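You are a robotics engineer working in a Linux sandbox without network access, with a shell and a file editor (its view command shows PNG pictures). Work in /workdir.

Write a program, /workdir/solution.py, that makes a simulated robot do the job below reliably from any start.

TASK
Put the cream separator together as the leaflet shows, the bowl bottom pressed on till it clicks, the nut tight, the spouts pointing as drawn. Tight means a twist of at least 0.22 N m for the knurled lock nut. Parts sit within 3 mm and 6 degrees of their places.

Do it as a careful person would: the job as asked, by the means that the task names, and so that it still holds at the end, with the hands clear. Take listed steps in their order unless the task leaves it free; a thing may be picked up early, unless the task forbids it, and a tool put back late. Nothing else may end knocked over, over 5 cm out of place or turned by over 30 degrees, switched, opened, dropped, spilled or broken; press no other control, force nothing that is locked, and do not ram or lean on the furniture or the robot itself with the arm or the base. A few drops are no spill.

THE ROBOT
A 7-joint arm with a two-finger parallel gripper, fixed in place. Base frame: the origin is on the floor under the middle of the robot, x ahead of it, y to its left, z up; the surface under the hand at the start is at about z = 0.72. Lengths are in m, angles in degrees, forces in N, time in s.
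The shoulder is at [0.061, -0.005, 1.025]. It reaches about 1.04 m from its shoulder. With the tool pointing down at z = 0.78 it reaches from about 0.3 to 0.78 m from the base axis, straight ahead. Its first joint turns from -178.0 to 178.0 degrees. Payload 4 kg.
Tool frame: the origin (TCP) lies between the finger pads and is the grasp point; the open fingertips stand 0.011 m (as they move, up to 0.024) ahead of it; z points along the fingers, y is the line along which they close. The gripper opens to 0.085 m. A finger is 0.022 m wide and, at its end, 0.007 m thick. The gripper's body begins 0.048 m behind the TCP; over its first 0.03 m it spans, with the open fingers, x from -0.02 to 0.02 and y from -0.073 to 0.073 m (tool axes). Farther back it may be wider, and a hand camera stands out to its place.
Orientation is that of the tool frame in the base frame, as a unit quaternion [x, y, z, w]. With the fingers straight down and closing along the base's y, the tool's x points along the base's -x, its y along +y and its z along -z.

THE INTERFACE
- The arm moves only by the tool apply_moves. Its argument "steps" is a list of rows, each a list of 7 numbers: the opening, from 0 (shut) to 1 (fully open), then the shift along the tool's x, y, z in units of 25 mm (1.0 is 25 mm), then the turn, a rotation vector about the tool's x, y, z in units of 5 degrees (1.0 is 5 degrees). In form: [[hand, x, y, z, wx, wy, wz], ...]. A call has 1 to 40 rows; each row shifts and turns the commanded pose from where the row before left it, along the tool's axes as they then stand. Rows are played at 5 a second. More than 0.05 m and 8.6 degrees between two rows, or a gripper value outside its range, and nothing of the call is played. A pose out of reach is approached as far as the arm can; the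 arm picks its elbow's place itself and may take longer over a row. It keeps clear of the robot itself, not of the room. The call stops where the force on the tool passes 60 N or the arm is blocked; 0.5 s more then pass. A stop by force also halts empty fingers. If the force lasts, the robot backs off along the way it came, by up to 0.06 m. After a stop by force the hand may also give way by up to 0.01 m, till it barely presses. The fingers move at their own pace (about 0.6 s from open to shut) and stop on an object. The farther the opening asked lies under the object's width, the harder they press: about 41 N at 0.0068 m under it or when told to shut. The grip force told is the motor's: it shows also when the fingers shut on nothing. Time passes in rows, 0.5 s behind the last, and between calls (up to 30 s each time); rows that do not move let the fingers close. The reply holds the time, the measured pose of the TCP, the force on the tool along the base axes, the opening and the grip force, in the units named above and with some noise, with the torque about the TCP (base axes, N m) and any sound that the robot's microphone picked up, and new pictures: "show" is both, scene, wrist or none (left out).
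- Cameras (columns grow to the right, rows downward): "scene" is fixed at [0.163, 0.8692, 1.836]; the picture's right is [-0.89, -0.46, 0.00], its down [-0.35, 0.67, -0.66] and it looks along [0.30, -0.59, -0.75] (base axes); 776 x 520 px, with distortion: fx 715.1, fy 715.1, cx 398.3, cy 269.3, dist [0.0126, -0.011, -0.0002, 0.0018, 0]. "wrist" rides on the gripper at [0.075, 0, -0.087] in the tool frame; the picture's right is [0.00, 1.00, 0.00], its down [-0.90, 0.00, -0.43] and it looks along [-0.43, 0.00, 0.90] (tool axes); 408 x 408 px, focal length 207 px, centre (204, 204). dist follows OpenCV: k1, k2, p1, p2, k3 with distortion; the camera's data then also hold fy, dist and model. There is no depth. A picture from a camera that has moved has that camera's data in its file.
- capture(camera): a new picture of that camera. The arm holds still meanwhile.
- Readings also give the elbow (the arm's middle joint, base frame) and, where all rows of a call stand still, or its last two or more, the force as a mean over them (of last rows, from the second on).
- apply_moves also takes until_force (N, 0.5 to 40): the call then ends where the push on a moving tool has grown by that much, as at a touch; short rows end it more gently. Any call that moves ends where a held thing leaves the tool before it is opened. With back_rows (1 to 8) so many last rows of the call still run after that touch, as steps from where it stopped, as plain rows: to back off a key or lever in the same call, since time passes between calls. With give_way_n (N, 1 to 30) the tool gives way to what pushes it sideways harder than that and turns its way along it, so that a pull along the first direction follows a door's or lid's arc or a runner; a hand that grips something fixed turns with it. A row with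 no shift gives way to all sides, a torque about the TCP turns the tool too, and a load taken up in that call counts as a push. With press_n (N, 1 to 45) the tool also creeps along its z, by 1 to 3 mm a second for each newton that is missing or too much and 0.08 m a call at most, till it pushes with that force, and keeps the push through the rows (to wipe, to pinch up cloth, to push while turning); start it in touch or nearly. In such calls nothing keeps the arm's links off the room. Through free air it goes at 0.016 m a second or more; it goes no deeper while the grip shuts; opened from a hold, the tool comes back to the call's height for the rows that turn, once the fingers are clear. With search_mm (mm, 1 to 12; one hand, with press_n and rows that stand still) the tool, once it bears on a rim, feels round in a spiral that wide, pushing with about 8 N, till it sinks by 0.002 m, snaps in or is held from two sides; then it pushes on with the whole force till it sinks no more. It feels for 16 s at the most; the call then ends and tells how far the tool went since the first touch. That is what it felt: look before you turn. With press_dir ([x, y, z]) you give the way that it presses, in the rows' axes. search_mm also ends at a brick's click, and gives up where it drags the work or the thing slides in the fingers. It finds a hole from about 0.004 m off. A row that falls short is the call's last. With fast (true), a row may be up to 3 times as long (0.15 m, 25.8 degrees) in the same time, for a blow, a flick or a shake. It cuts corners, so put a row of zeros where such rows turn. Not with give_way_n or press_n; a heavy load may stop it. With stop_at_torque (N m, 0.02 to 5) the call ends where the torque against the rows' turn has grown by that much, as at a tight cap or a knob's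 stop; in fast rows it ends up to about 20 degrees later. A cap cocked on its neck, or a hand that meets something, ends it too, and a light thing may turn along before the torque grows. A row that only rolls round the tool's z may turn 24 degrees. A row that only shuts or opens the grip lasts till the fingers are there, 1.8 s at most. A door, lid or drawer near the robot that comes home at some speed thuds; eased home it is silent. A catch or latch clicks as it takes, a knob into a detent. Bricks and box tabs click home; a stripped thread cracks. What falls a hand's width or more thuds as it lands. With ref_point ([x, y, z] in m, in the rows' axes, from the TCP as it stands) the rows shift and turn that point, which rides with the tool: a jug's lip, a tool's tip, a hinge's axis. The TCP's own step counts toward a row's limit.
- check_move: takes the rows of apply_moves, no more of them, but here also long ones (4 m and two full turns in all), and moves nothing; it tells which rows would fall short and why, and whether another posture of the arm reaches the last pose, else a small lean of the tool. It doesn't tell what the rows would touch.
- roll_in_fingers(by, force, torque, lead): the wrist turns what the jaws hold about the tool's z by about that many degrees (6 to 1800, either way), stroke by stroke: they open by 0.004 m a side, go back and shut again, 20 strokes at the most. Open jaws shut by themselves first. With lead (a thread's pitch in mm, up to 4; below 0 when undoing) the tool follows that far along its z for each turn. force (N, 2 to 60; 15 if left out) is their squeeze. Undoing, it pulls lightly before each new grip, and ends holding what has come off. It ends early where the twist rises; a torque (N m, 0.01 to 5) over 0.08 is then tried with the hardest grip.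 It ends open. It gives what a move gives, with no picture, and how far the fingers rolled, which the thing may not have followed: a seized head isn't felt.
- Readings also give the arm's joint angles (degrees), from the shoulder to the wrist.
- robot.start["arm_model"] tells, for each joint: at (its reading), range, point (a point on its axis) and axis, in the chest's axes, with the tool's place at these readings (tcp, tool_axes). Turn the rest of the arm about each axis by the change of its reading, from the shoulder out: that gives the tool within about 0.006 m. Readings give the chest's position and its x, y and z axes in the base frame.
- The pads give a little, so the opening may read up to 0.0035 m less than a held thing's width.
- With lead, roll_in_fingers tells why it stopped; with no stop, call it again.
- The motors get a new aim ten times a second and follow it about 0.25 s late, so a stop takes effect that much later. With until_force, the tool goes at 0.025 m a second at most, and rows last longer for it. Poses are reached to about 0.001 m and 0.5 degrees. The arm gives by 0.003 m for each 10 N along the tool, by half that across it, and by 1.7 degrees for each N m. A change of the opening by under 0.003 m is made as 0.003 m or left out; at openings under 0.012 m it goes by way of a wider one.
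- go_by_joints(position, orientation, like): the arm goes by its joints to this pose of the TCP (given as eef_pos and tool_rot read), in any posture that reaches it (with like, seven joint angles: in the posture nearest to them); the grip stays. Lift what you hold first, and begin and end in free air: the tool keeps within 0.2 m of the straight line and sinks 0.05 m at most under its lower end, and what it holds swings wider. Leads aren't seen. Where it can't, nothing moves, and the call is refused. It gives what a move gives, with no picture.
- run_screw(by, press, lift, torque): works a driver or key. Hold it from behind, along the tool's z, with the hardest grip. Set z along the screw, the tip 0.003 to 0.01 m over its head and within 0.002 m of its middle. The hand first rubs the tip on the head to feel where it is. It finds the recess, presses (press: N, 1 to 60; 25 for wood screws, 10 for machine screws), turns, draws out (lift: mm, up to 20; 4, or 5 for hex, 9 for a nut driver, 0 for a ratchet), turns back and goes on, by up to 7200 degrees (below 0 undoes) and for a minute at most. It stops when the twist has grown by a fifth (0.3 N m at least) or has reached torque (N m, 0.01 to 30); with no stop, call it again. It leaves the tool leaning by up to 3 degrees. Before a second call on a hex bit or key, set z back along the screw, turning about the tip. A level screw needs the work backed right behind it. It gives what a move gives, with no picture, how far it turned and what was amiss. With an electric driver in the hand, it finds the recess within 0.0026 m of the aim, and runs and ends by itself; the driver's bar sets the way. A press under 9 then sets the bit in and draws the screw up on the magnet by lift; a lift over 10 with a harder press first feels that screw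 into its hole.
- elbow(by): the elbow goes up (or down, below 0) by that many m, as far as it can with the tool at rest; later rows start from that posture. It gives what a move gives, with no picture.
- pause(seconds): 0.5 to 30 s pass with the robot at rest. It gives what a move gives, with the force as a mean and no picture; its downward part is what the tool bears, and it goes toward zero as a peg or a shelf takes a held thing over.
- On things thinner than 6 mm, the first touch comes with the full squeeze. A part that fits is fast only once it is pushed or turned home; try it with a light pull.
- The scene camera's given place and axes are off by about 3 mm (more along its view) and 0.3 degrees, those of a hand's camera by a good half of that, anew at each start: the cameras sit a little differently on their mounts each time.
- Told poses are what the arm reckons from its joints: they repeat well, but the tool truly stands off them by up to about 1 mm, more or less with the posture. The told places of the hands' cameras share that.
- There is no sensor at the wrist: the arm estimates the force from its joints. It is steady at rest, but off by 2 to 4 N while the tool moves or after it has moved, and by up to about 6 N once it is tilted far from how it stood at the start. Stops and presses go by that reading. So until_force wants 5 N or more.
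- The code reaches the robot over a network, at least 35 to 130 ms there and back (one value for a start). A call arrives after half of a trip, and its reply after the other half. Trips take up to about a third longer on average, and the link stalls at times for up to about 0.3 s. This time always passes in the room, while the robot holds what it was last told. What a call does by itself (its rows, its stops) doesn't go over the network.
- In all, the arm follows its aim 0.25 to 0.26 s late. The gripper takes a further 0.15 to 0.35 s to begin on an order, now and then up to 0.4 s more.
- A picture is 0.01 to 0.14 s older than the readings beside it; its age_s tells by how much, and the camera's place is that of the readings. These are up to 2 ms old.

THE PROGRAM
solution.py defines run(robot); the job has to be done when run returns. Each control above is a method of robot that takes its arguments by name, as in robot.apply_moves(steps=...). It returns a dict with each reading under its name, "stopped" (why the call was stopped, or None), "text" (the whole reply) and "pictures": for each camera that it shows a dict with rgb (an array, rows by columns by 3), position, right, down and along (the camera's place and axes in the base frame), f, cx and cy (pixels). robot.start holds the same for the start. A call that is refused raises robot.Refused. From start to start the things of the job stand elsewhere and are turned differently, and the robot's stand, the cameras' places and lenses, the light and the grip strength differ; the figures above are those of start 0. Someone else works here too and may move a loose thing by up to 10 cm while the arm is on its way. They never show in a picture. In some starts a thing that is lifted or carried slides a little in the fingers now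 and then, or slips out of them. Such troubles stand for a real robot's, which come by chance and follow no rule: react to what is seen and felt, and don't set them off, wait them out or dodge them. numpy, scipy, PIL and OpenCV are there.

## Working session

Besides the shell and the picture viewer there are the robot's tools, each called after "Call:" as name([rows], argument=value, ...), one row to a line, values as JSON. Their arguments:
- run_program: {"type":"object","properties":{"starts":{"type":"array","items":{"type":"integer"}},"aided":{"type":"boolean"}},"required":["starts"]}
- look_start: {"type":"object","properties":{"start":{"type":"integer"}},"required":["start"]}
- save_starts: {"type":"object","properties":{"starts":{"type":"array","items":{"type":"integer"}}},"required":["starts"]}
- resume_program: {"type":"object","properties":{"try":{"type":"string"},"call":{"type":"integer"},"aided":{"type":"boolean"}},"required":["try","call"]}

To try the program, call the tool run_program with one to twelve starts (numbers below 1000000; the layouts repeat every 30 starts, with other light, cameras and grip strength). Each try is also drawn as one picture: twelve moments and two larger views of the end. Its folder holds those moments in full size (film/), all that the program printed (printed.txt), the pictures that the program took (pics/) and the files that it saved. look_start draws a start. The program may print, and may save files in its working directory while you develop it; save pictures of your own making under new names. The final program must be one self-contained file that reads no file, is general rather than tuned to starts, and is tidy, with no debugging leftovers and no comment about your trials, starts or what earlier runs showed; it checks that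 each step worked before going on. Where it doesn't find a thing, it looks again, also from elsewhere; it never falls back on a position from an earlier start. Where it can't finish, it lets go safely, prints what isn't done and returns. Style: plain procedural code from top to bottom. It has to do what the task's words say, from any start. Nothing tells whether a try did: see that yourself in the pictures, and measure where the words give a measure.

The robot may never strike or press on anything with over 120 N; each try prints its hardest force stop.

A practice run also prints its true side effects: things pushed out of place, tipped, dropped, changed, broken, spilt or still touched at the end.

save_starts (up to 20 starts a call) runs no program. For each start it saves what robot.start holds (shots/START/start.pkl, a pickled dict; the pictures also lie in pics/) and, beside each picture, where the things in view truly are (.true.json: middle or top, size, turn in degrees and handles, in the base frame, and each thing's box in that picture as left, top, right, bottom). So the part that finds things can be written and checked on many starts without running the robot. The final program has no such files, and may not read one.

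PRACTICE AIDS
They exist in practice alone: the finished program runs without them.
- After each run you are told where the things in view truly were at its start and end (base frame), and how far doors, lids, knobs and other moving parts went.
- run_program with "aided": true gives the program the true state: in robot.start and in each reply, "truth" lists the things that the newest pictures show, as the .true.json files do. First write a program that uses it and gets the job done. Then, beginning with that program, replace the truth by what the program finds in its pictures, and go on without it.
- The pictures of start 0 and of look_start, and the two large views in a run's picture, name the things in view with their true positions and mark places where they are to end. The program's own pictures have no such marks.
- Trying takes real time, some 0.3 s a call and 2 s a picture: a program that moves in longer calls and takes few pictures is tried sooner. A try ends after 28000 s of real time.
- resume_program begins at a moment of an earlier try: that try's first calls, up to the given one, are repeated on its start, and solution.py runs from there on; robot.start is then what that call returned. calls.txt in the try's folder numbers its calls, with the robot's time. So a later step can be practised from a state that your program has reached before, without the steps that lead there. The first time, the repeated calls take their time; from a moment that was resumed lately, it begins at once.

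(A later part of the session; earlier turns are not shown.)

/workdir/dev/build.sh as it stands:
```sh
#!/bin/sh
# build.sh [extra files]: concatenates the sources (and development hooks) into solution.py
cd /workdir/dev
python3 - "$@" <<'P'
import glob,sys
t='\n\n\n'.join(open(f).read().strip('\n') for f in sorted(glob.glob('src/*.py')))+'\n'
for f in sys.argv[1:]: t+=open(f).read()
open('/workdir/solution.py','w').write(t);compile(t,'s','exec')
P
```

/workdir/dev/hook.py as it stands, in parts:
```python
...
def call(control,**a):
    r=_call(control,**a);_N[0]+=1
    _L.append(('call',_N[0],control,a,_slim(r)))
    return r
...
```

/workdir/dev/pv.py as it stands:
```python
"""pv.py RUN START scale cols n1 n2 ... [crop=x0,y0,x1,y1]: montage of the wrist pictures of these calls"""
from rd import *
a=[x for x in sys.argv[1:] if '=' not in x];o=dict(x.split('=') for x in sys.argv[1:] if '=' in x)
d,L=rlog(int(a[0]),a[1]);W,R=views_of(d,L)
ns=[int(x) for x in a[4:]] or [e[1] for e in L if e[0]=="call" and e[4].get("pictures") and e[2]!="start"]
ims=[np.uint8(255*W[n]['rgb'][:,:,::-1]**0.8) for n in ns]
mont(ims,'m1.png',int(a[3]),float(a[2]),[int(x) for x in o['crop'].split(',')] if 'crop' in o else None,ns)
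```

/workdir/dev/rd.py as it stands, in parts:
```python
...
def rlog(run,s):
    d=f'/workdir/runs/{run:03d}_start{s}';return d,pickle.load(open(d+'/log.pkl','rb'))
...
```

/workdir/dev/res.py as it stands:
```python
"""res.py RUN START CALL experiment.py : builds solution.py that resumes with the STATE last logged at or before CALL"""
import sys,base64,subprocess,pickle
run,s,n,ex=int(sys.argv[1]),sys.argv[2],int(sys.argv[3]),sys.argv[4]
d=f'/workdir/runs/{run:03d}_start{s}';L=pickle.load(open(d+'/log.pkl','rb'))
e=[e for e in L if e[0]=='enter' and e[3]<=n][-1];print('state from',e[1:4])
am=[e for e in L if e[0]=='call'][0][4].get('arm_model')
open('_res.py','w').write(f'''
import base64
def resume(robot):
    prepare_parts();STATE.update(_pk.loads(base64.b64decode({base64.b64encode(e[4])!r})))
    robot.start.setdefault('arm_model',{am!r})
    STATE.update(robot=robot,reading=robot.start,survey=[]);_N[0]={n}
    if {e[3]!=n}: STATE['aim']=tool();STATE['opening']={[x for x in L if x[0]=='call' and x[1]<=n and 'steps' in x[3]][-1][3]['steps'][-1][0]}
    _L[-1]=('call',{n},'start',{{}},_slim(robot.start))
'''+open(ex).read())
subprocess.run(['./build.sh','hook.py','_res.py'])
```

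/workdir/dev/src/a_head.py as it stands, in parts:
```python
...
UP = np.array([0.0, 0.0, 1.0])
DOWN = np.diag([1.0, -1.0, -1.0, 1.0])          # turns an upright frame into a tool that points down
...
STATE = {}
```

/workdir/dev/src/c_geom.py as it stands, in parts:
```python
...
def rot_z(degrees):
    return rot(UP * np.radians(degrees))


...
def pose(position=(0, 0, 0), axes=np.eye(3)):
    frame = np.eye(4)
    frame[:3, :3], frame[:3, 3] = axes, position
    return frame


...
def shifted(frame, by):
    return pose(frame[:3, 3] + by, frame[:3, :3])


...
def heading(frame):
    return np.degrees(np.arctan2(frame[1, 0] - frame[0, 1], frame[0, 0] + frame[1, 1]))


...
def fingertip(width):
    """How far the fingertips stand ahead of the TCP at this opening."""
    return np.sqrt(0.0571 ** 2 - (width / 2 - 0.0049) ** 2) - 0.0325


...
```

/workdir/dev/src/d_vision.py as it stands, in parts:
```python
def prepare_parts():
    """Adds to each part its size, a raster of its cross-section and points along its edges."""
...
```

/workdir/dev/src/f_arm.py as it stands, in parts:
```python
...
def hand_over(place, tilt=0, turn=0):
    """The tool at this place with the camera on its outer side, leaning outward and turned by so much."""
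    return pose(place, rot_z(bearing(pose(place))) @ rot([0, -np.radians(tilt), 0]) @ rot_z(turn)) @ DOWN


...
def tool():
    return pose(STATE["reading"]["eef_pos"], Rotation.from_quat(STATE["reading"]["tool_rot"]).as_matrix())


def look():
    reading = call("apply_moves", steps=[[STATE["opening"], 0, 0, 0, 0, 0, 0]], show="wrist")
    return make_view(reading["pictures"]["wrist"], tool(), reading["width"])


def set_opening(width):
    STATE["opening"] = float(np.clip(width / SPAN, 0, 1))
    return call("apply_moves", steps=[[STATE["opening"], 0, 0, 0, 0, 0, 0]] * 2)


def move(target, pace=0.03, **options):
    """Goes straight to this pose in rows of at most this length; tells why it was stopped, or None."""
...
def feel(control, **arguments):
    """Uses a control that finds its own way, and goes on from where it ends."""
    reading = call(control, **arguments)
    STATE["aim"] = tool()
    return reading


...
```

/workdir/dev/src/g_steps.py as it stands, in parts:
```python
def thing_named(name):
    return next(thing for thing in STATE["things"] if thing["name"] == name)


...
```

```bash
cd /workdir/dev; cat > r.sh <<'P'
#!/bin/sh
python3 rd.py "$@" | sed -e 's/mean force=\[[^]]*\]//' -e 's/stopped in row \([0-9]*\): the force.*/STOP\1/' -e "s/{'until_force': \([0-9]*\)}/uf\1/" | grep -v go_by
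P
chmod +x r.sh; ./r.sh 15 5 290 301; ./r.sh 15 5 414 428;  python3 pv.py 15 5 1.3 5 68 224 249 274 296 301 328 353 379 404 420 424 428 450 454 crop=100,90,310,300
```

```text
    fit lock nut v[290] q0.54 (564.8,-33.6,915.8) l0.7 h56.4 d[0.3, -0.0, 0.8] 
    fit bowl bottom v[290] q0.67 (579.9,-34.6,807.7) l0.3 h-3.2 d[0.5, 0.1, 0.0] 
291 apply t430 (580.5,-34.9,923.5) l2.8 h-3.1 F[0, -1, -1] w32.4/41  
    fit lock nut v[292] q0.53 (580.4,-34.8,896.1) l0.1 h56.9 d[0.3, 0.1, 0.3] 
293 apply t431 (580.1,-35.2,915.0) l2.9 h-3.1 F[0, -1, 0] w32.4/41 uf7 
294 apply t432 (580.4,-35.0,910.5) l2.9 h-3.1 F[1, 0, 2] w32.4/42 uf7 
295 apply t434 (579.9,-34.3,904.2) l2.9 h-3.1 F[-1, -1, 0] w32.4/41 uf7 STOP8
    fit lock nut v[296] q0.52 (580.9,-34.1,877.0) l1.7 h56.9 d[1.1, 0.1, 0.1] 
297 apply t436 (579.9,-34.3,904.2) l2.9 h-3.1 F[-1, -1, 0] w41.0/0   
298 roll_ t502 (580.5,-34.6,901.5) l2.5 h155.7 F[0, -1, 1] w49.0/0 {'by': 1800, 'force': 15, 'torque': 0.3, 'lead': 1.5}   fingers rolled=920.0 strokes=6
299 apply t504 (580.3,-34.9,931.3) l2.5 h155.7 F[1, 0, 0] w40.7/0  
300 apply t505 (580.3,-34.7,941.5) l2.5 h155.7 F[1, -1, -1] w40.7/0  
    fit lock nut v[301] q0.56 (580.2,-34.8,869.9) l0.7 h56.7 d[0.3, -0.2, 2.9] 
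  # put lock nut -> None cpu 0.2
  # plan_grip skim milk spout -> (0.7, '(-34.1,40.6,87.5)l0.0h-140') cpu 0.2
414 apply t694 (552.6,-487.4,877.7) l5.9 h-49.9 F[-1, 0, -4] w5.8/41  
    fit milk tank v[415] q0.53 (614.4,-436.3,799.8) l2.5 h0.0 d[1.2, 0.0, 2.1] err[-1.1, -0.2, -4.2] z804.0 tilt5
  # take milk tank -> None cpu 0.2
    fit milk tank v[418] q0.55 (534.7,30.6,960.2) l1.0 h41.7 d[1.4, 0.0, 0.7] err[0.0, -1.5, -2.8] z963.0 tilt3
    fit float chamber v[418] q0.70 (579.1,-35.5,889.9) l0.5 h26.7 d[-0.1, -0.1, -0.1] err[-0.8, 0.3, 0.4] z889.5 tilt0
419 apply t702 (567.7,-111.5,1021.6) l3.5 h-8.3 F[0, -1, -2] w5.8/41  
    fit milk tank v[420] q0.53 (579.9,-36.3,940.4) l0.7 h41.7 d[0.6, -0.5, -0.4] err[0.5, -1.9, -3.6] z944.0 tilt3
421 apply t704 (567.9,-111.7,1012.8) l4.2 h-8.3 F[-1, 2, -2] w5.8/41 uf7 
422 apply t704 (567.6,-111.2,1011.0) l4.1 h-8.3 F[0, 1, -2] w5.8/40 uf7 
423 apply t707 (568.2,-112.1,997.2) l4.5 h-8.3 F[-1, -2, 2] w5.8/41 uf7 
    fit milk tank v[424] q0.50 (580.0,-35.7,917.1) l0.4 h41.7 d[0.3, -0.4, -0.1] err[0.8, -2.0, -4.9] z922.0 tilt4
425 apply t710 (568.0,-111.9,997.3) l4.4 h-8.3 F[0, -2, -1] w20.2/0   
426 apply t711 (567.6,-111.1,1026.2) l3.9 h-8.3 F[-3, -1, 0] w20.2/0  
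427 apply t712 (567.9,-110.9,1043.1) l3.9 h-8.3 F[0, -2, -1] w20.2/0  
    fit milk tank v[428] q0.75 (578.2,-30.5,922.8) l3.8 h41.6 d[-1.0, 5.0, -0.2] err[-0.1, -0.1, 0.7] z922.0 tilt4
  # put milk tank -> None cpu 0.2
  # plan_grip tap pin -> (0.0, '(0.0,0.0,103.4)l0.0h40') cpu 0.0
```

View /workdir/dev/m1.png

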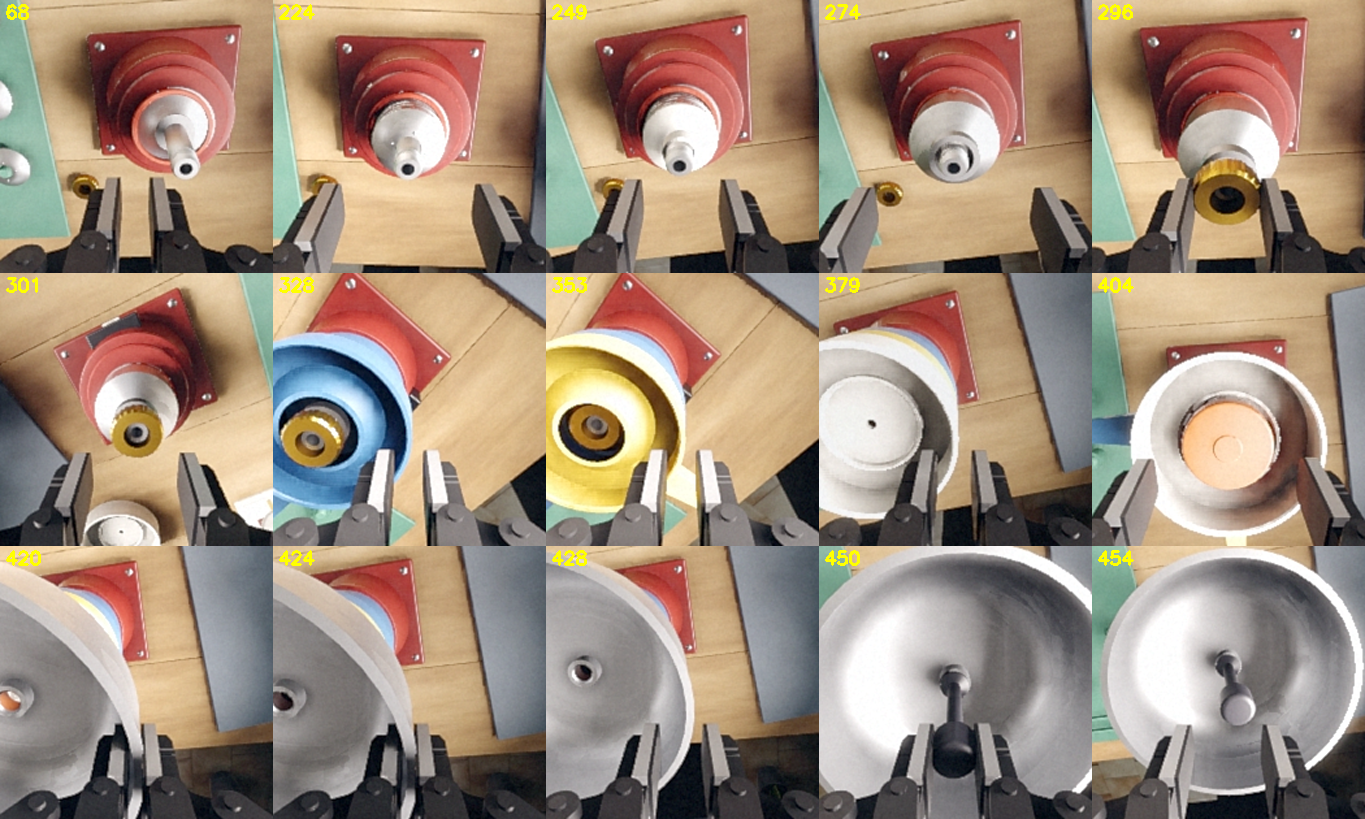

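```bash
cd /workdir/dev
python3 - <<'P'
from rd import *
d,L=rlog(15,5);S={}
for e in L:
    if e[0]=='call':
        for t in e[4].get('truth',[]):
            if abs(t['centre'][0]-0.58)<0.04 and abs(t['centre'][1]+0.035)<0.04 and t['tilt']<1: S.setdefault((t['name'],t['centre'][2],tuple(t['foot_top_z']),t['size'][2]),[]).append(e[1])
for k,v in S.items():
    if len(v)>1 or 'spout' in k[0]: print(k,v[0],v[-1],len(v))
P
cat > x1.py <<'P'
def _run(robot):
    resume(robot)
    t=thing_named('lock nut');STATE['held']=None
    c=np.array([0.5797,-0.0346,0.877]);t['frame']=pose(c)
    at=hand_over(c+UP*(0.003+fingertip(0.031)))
    for i in range(4):
        move(at,0.005)
        r=feel("roll_in_fingers", by=1800, force=15, torque=0.3, lead=2.5);print(r['text'])
        look();z=tool()[2,3]
        at=pose([*c[:2],z],rot_z(heading(tool()@DOWN)))@DOWN
        if r['stopped'] or i==2: break
    move(shifted(at,UP*0.03));look()
P
python3 res.py 15 5 297 x1.py
```

```text
('separator base', 0.77, (0.72, 0.82), 0.1) 44 454 411
('rubber ring', 0.917, (0.915, 0.919), 0.004) 58 59 2
('rubber ring', 0.818, (0.816, 0.821), 0.004) 66 268 203
('cone disc', 0.825, (0.82, 0.831), 0.011) 90 454 365
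('cone disc', 0.829, (0.823, 0.834), 0.011) 117 454 338
('cone disc', 0.832, (0.827, 0.838), 0.011) 143 245 103
('cone disc', 0.836, (0.83, 0.841), 0.011) 169 454 282
('cone disc', 0.839, (0.834, 0.845), 0.011) 195 243 47
('cone disc', 0.835, (0.83, 0.841), 0.011) 219 245 4
('cone disc', 0.843, (0.837, 0.848), 0.011) 221 243 23
('cone disc', 0.839, (0.833, 0.844), 0.011) 244 245 2
('cone disc', 0.842, (0.837, 0.848), 0.011) 244 454 211
('top disc', 0.851, (0.84, 0.862), 0.021) 244 245 2
('cone disc', 0.839, (0.834, 0.844), 0.011) 246 454 209
('cone disc', 0.832, (0.827, 0.837), 0.011) 246 454 209
('top disc', 0.851, (0.841, 0.862), 0.021) 246 454 209
('rubber ring', 0.818, (0.816, 0.82), 0.004) 269 454 186
('bowl hood', 0.843, (0.82, 0.866), 0.046) 269 454 186
('skim milk spout', 0.936, (0.897, 0.976), 0.077) 319 319 1
('skim milk spout', 0.937, (0.898, 0.976), 0.077) 320 320 1
('skim milk spout', 0.858, (0.819, 0.897), 0.077) 321 321 1
('skim milk spout', 0.847, (0.808, 0.886), 0.077) 322 322 1
('skim milk spout', 0.837, (0.798, 0.876), 0.077) 323 324 2
('skim milk spout', 0.836, (0.798, 0.875), 0.077) 325 454 130
('cream spout', 0.913, (0.898, 0.928), 0.029) 344 345 2
('cream spout', 0.903, (0.888, 0.919), 0.029) 346 346 1
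('cream spout', 0.893, (0.877, 0.908), 0.029) 347 347 1
('cream spout', 0.882, (0.867, 0.897), 0.029) 348 349 2
('cream spout', 0.882, (0.868, 0.897), 0.029) 350 454 105
('float chamber', 0.93, (0.912, 0.948), 0.035) 370 371 2
('float chamber', 0.907, (0.89, 0.925), 0.035) 374 454 81
('float', 0.908, (0.9, 0.917), 0.017) 401 454 54
state from ('put', 'lock nut', 287)
```

Call:
resume_program(try="015_start5", call=297, aided=true)

```text
start 5: the program ran to its end; ended at 622 s after 11 calls; force stops 0; side effects: none; picture: runs/016_start5/film.png
truly, at the start (base frame, m): separator base middle [0.58, -0.035, 0.77], turned -90.0 degrees; rubber ring middle [0.428, 0.228, 0.737], turned -90.0 degrees; cone disc middle [0.428, 0.309, 0.743], turned -90.0 degrees; cone disc middle [0.509, 0.147, 0.743], turned -90.0 degrees; cone disc middle [0.509, 0.228, 0.743], turned -90.0 degrees; cone disc middle [0.509, 0.309, 0.743], turned -90.0 degrees; cone disc middle [0.591, 0.147, 0.743], turned -90.0 degrees; cone disc middle [0.591, 0.228, 0.743], turned -90.0 degrees; top disc middle [0.57, 0.393, 0.738], turned 161.0 degrees; bowl hood middle [0.672, 0.147, 0.75], turned -90.0 degrees; skim milk spout middle [0.473, -0.258, 0.765], turned -82.0 degrees; cream spout middle [0.417, -0.489, 0.741], turned -9.0 degrees; float chamber middle [0.781, -0.152, 0.737], turned 1.0 degrees; float middle [0.709, 0.373, 0.735], turned 122.0 degrees; milk tank middle [0.612, -0.438, 0.768], turned -6.0 degrees; tap pin middle [0.468, 0.38, 0.776], turned -90.0 degrees
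truly, at the end (base frame, m): separator base middle [0.58, -0.035, 0.77], turned -90.0 degrees; rubber ring middle [0.579, -0.035, 0.818], turned 176.0 degrees; top disc middle [0.604, 0.216, 0.749], turned -167.0 degrees; bowl hood middle [0.579, -0.035, 0.843], turned -109.0 degrees; skim milk spout middle [0.473, -0.258, 0.765], turned -82.0 degrees; cream spout middle [0.417, -0.489, 0.741], turned -9.0 degrees; float chamber middle [0.781, -0.152, 0.737], turned 1.0 degrees; float middle [0.709, 0.373, 0.735], turned 122.0 degrees; milk tank middle [0.612, -0.438, 0.768], turned -6.0 degrees; tap pin middle [0.468, 0.38, 0.776], turned -90.0 degrees; bowl bottom middle [0.58, -0.035, 0.842], turned 71.0 degrees; knurled lock nut middle [0.58, -0.035, 0.872], turned 85.0 degrees; green draining board middle [0.55, 0.255, 0.736], turned -90.0 degrees; grey draining board middle [0.555, -0.339, 0.723], turned -82.0 degrees; cream separator leaflet middle [0.885, 0.228, 0.853], turned -87.0 degrees
t: 500.9
eef_pos: [0.5799, -0.0342, 0.9018]
tool_rot: [0.201, 0.98, -0.004, 0.0]
ft_force: [1.2, 1.0, -0.8]
mean force: [1.08, 0.93, -0.78]
ft_torque: [0.04, 0.09, -0.13]
width: 0.0479
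gripper_force: 0.1
joint angles: [24.7, 43.1, 50.9, 84.7, -34.2, 68.6, -172.2]
elbow: [0.3279, 0.1147, 1.328]
chest position: [-0.0001, 0.0, 1.0248]
chest axes: [[1.0, 0.0, 0.0], [0.0, 1.0, 0.0], [0.0, 0.0, 1.0]]
fingers rolled: 920.0
strokes: 6
t: 563.0
eef_pos: [0.5794, -0.0342, 0.8988]
tool_rot: [0.204, 0.979, 0.003, -0.004]
ft_force: [1.6, -0.6, 0.4]
mean force: [1.63, -0.52, 0.3]
ft_torque: [0.27, 0.38, -0.07]
width: 0.0479
gripper_force: 0.2
joint angles: [24.0, 43.5, 50.7, 84.6, -35.2, 69.1, -171.6]
elbow: [0.3309, 0.1121, 1.3259]
chest position: [-0.0001, 0.0, 1.0248]
chest axes: [[1.0, 0.0, 0.0], [0.0, 1.0, 0.0], [0.0, 0.0, 1.0]]
fingers rolled: 720.0
strokes: 5
t: 618.9
eef_pos: [0.5804, -0.0341, 0.8966]
tool_rot: [-0.345, 0.938, -0.002, -0.006]
ft_force: [0.3, 0.1, 1.5]
mean force: [0.07, 0.5, 0.91]
ft_torque: [0.01, 0.24, -0.02]
width: 0.049
gripper_force: 0.0
joint angles: [17.0, 39.7, 35.7, 84.1, -23.8, 64.4, -116.7]
elbow: [0.3219, 0.073, 1.346]
chest position: [-0.0001, 0.0, 1.0248]
chest axes: [[1.0, 0.0, 0.0], [0.0, 1.0, 0.0], [0.0, 0.0, 1.0]]
fingers rolled: 501.0
strokes: 5
stopped: the twist at the wrist rose to the torque asked for
```

```bash
cd /workdir/dev; ls ../runs/016_start5/film; head -3 ../runs/016_start5/calls.txt; wc -l ../runs/016_start5/calls.txt; grep -n -i 'left\|slip' ../runs/016_start5/calls.txt | head; diff <(head -297 ../runs/016_start5/calls.txt) <(head -297 ../runs/015_start5/calls.txt) | head -8; ./r.sh 15 5 230 240; ./r.sh 16 5
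```

```text
00_90s.png
01_106s.png
02_126s.png
03_153s.png
04_181s.png
05_212s.png
06_237s.png
07_279s.png
08_330s.png
09_387s.png
10_501s.png
11_622s.png
1 8.8 s go_by_joints
2 9.6 s apply_moves
3 11.2 s go_by_joints
308 ../runs/016_start5/calls.txt
96,102c96,102
< 96 162.6 s go_by_joints
< 97 164.2 s go_by_joints
< 98 165.0 s apply_moves
< 99 166.3 s apply_moves
< 100 167.1 s apply_moves
< 101 167.9 s apply_moves
< 102 169.3 s apply_moves
230 apply t344 (568.7,392.8,785.6) l0.3 h39.9 F[-1, -1, 1] w36.0/0  
    fit top disc v[229, 231] q0.68 (569.0,393.6,727.9) l0.6 h0.0 d[0.4, 0.3, 0.9] err[-0.9, 0.7, 0.6] z727.3 tilt0
    fit top disc v[229, 231] q0.66 (568.8,393.4,727.1) l0.1 h0.0 d[-0.3, -0.2, 0.1] err[-1.2, 0.4, -0.2] z727.3 tilt0
232 apply t346 (569.0,393.5,778.0) l0.3 h39.9 F[1, 0, -2] w36.0/0  
233 apply t347 (568.6,393.3,764.1) l0.3 h39.9 F[0, 0, 1] w36.0/0 uf7 
234 apply t348 (568.7,393.4,764.4) l0.3 h39.9 F[0, 0, 1] w22.3/33   
235 apply t350 (568.8,393.1,794.6) l0.1 h39.9 F[0, -2, -1] w22.3/33  
236 apply t351 (568.6,393.4,833.8) l0.3 h40.0 F[-1, 0, -1] w22.3/33  
    fit top disc v[237] q0.68 (568.8,393.1,797.1) l0.9 h0.1 d[0.1, -0.3, 0.4] err[-1.2, 0.3, 0.8] z796.3 tilt0
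  # take top disc -> None cpu 0.2
    fit top disc v[239] q0.62 (555.2,-30.6,915.4) l1.1 h-48.5 d[0.6, 0.1, 0.2] err[0.2, 0.2, 1.1] z914.3 tilt1
    fit bowl bottom v[239] q0.68 (579.4,-34.7,807.7) l0.4 h-3.2 d[0.0, 0.2, -0.0] 
240 apply t356 (578.3,-34.3,932.1) l0.3 h-8.6 F[-1, -2, 0] w22.3/33  
297 start t436 (580.3,-34.4,904.0) l2.9 h-3.4 F[-1, 0, -1] w41.0/0   
298 apply t437 (578.9,-34.6,904.0) l0.3 h-2.9 F[0, -2, -1] w41.0/0  
299 roll_ t501 (579.9,-34.2,901.8) l0.5 h156.8 F[1, 1, -1] w47.9/0 {'by': 1800, 'force': 15, 'torque': 0.3, 'lead': 2.5}   fingers rolled=920.0 strokes=6
301 apply t503 (579.7,-34.2,901.9) l0.4 h156.8 F[-1, -1, 0] w40.0/0  
302 roll_ t563 (579.4,-34.2,898.8) l0.6 h156.5 F[2, -1, 0] w47.9/0 {'by': 1800, 'force': 15, 'torque': 0.3, 'lead': 2.5}   fingers rolled=720.0 strokes=5
304 apply t565 (579.8,-35.0,898.9) l0.1 h156.5 F[1, 1, 0] w40.0/0  
305 roll_ t619 (580.4,-34.1,896.6) l0.7 h-139.6 F[0, 0, 2] w49.0/0 {'by': 1800, 'force': 15, 'torque': 0.3, 'lead': 2.5} the twist at the wrist rose to the torque asked for  fingers rolled=501.0 strokes=5
307 apply t621 (579.5,-33.8,926.8) l0.2 h-139.6 F[0, -1, -1] w40.7/0  
```

View /workdir/runs/016_start5/film.png

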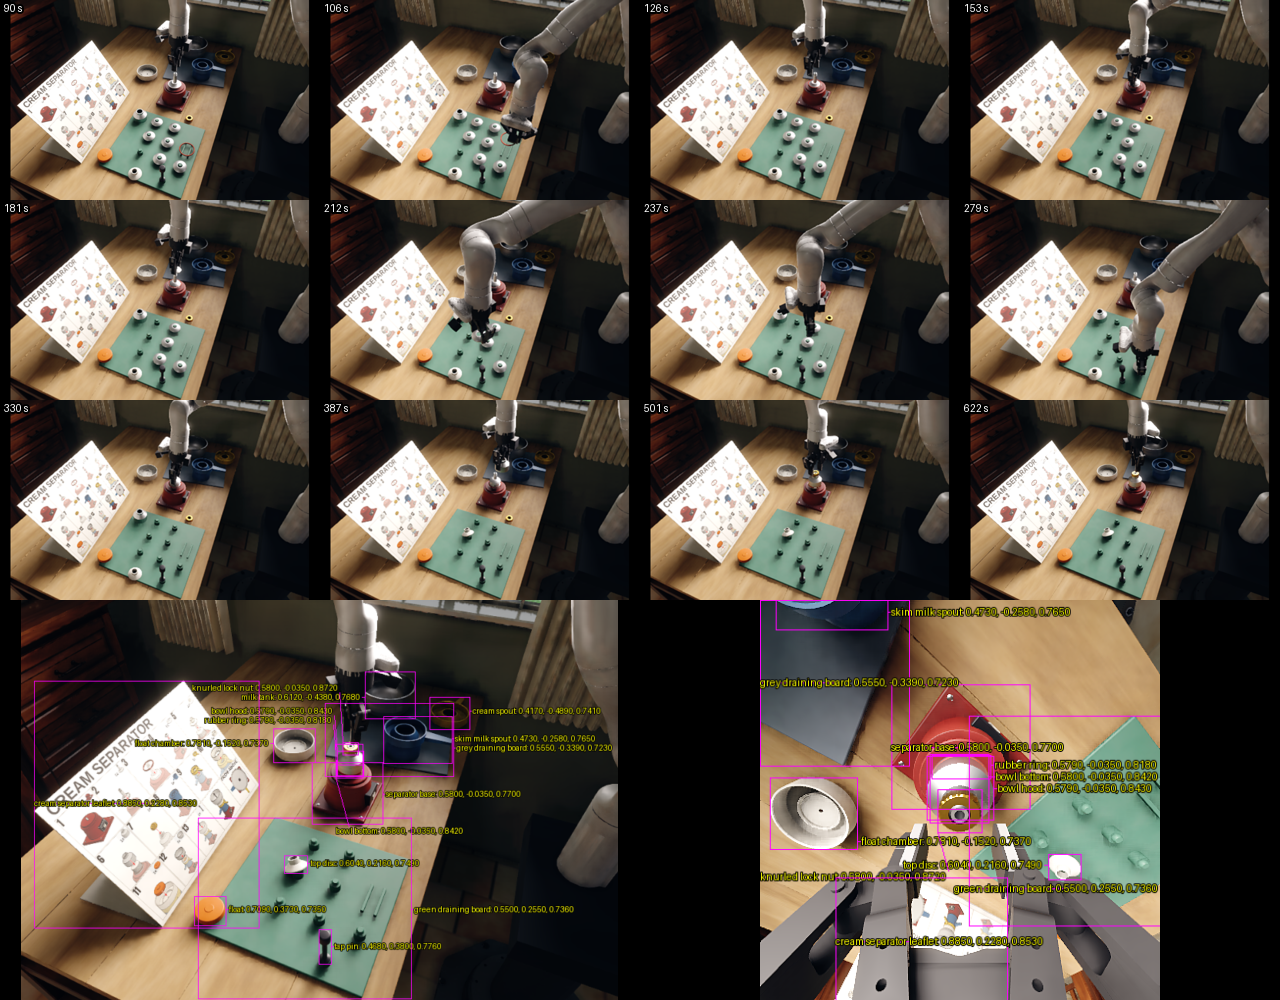

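```bash
cd /workdir/dev
cat > x1.py <<'P'
def _run(robot):
    prepare_parts();STATE.update(robot=robot,reading=robot.start,opening=0.55);STATE['aim']=tool();_N[0]=305
    set_opening(0.045);set_opening(0)
    def tz():
        r=call('pause',seconds=0.5);return round(r['ft_torque'][2],2),round(heading(tool()@DOWN),1),r.get('heard'),[t['yaw'] for t in r.get('truth',[]) if 'nut' in t['name'] or 'bottom' in t['name']]
    print(tz())
    for i in range(26):
        d=0.7 if i<10 else 3 if i<18 else 8
        r=call('apply_moves',steps=[[0,0,0,0,0,0,d/5]]+[[0]*7]*2,**({'show':'wrist'} if i in(0,9,17,25) else {}))
        print(d,np.round(r['ft_torque'],2),round(heading(tool()@DOWN),1),round(r['gripper_force']),r.get('heard'),r['stopped'],[(t['name'][:4],t['yaw']) for t in r.get('truth',[]) if t['name'].endswith(('nut','bottom','base'))])
        if abs(r['ft_torque'][2])>2.5: break
    set_opening(0.045);print(tz())
P
./build.sh hook.py x1.py
```

```text
(no output)
```

Call:
resume_program(try="016_start5", call=305, aided=true)

```text
start 5: the program ran to its end; ended at 657 s after 31 calls; force stops 0; side effects: none; picture: runs/017_start5/film.png
truly, at the start (base frame, m): separator base middle [0.58, -0.035, 0.77], turned -90.0 degrees; rubber ring middle [0.428, 0.228, 0.737], turned -90.0 degrees; cone disc middle [0.428, 0.309, 0.743], turned -90.0 degrees; cone disc middle [0.509, 0.147, 0.743], turned -90.0 degrees; cone disc middle [0.509, 0.228, 0.743], turned -90.0 degrees; cone disc middle [0.509, 0.309, 0.743], turned -90.0 degrees; cone disc middle [0.591, 0.147, 0.743], turned -90.0 degrees; cone disc middle [0.591, 0.228, 0.743], turned -90.0 degrees; top disc middle [0.57, 0.393, 0.738], turned 161.0 degrees; bowl hood middle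 [0.672, 0.147, 0.75], turned -90.0 degrees; skim milk spout middle [0.473, -0.258, 0.765], turned -82.0 degrees; cream spout middle [0.417, -0.489, 0.741], turned -9.0 degrees; float chamber middle [0.781, -0.152, 0.737], turned 1.0 degrees; float middle [0.709, 0.373, 0.735], turned 122.0 degrees; milk tank middle [0.612, -0.438, 0.768], turned -6.0 degrees; tap pin middle [0.468, 0.38, 0.776], turned -90.0 degrees
truly, at the end (base frame, m): separator base middle [0.58, -0.035, 0.77], turned -90.0 degrees; rubber ring middle [0.579, -0.035, 0.818], turned 175.0 degrees; top disc middle [0.604, 0.216, 0.749], turned -167.0 degrees; bowl hood middle [0.579, -0.035, 0.843], turned -111.0 degrees; skim milk spout middle [0.473, -0.258, 0.765], turned -82.0 degrees; cream spout middle [0.417, -0.489, 0.741], turned -9.0 degrees; float chamber middle [0.781, -0.152, 0.737], turned 1.0 degrees; float middle [0.709, 0.373, 0.735], turned 122.0 degrees; milk tank middle [0.612, -0.438, 0.768], turned -6.0 degrees; tap pin middle [0.468, 0.38, 0.776], turned -90.0 degrees; bowl bottom middle [0.58, -0.035, 0.842], turned 71.0 degrees; knurled lock nut middle [0.58, -0.035, 0.872], turned 77.0 degrees; green draining board middle [0.55, 0.255, 0.736], turned -90.0 degrees; grey draining board middle [0.555, -0.339, 0.723], turned -82.0 degrees; cream separator leaflet middle [0.885, 0.228, 0.853], turned -87.0 degrees
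(-0.02, np.float64(-139.6), None, [71.0, 85.0])
0.7 [0.14 0.14 0.21] -139.8 42 None None [('sepa', -90.0), ('bowl', 71.0), ('knur', 85.0)]
0.7 [-0.05  0.29  0.37] -140.4 42 None None [('sepa', -90.0), ('bowl', 71.0), ('knur', 84.0)]
0.7 [-0.01  0.31  0.42] -140.8 42 None None [('sepa', -90.0), ('bowl', 71.0), ('knur', 84.0)]
0.7 [-0.08  0.16  0.54] -141.6 42 None None [('sepa', -90.0), ('bowl', 71.0), ('knur', 84.0)]
0.7 [-0.21  0.07  0.5 ] -142.4 42 None None [('sepa', -90.0), ('bowl', 71.0), ('knur', 83.0)]
0.7 [-0.21  0.07  0.58] -142.8 42 None None [('sepa', -90.0), ('bowl', 71.0), ('knur', 83.0)]
0.7 [-0.38  0.12  0.55] -143.5 42 None None [('sepa', -90.0), ('bowl', 71.0), ('knur', 83.0)]
0.7 [-0.22  0.13  0.6 ] -144.1 42 None None [('sepa', -90.0), ('bowl', 71.0), ('knur', 82.0)]
0.7 [-0.23  0.16  0.64] -144.8 42 None None [('sepa', -90.0), ('bowl', 71.0), ('knur', 82.0)]
0.7 [0.04 0.09 0.7 ] -145.7 42 None None [('sepa', -90.0), ('bowl', 71.0), ('knur', 81.0)]
3 [ 0.08 -0.05  0.7 ] -148.4 42 None None [('sepa', -90.0), ('bowl', 71.0), ('knur', 79.0)]
3 [-0.2  -0.03  0.61] -151.3 42 None None [('sepa', -90.0), ('bowl', 71.0), ('knur', 78.0)]
3 [0.1  0.08 0.49] -154.6 42 None None [('sepa', -90.0), ('bowl', 71.0), ('knur', 78.0)]
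3 [ 0.23 -0.02  0.36] -157.9 42 None None [('sepa', -90.0), ('bowl', 71.0), ('knur', 78.0)]
3 [0.14 0.1  0.36] -160.7 42 None None [('sepa', -90.0), ('bowl', 71.0), ('knur', 78.0)]
3 [0.16 0.19 0.32] -164.0 42 None None [('sepa', -90.0), ('bowl', 71.0), ('knur', 78.0)]
3 [0.2  0.12 0.17] -167.3 42 None None [('sepa', -90.0), ('bowl', 71.0), ('knur', 78.0)]
3 [0.25 0.23 0.  ] -170.0 42 None None [('sepa', -90.0), ('bowl', 71.0), ('knur', 77.0)]
8 [-0.21 -0.03  0.45] -177.8 42 None None [('sepa', -90.0), ('bowl', 71.0), ('knur', 77.0)]
8 [0.06 0.01 0.54] 174.3 42 None None [('sepa', -90.0), ('bowl', 71.0), ('knur', 77.0)]
8 [ 0.13 -0.16  0.22] 166.1 42 None None [('sepa', -90.0), ('bowl', 71.0), ('knur', 77.0)]
8 [ 0.18 -0.08  0.06] 157.9 42 None None [('sepa', -90.0), ('bowl', 71.0), ('knur', 77.0)]
8 [-0.06  0.16  0.52] 150.5 42 None None [('sepa', -90.0), ('bowl', 71.0), ('knur', 77.0)]
8 [-0.1   0.03  0.42] 142.1 42 None None [('sepa', -90.0), ('bowl', 71.0), ('knur', 77.0)]
8 [ 0.26 -0.3   0.29] 133.9 42 None None [('sepa', -90.0), ('bowl', 71.0), ('knur', 77.0)]
8 [ 0.2  -0.2   0.16] 128.2 42 None None [('sepa', -90.0), ('bowl', 71.0), ('knur', 77.0)]
(0.04, np.float64(128.2), None, [71.0, 77.0])
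```

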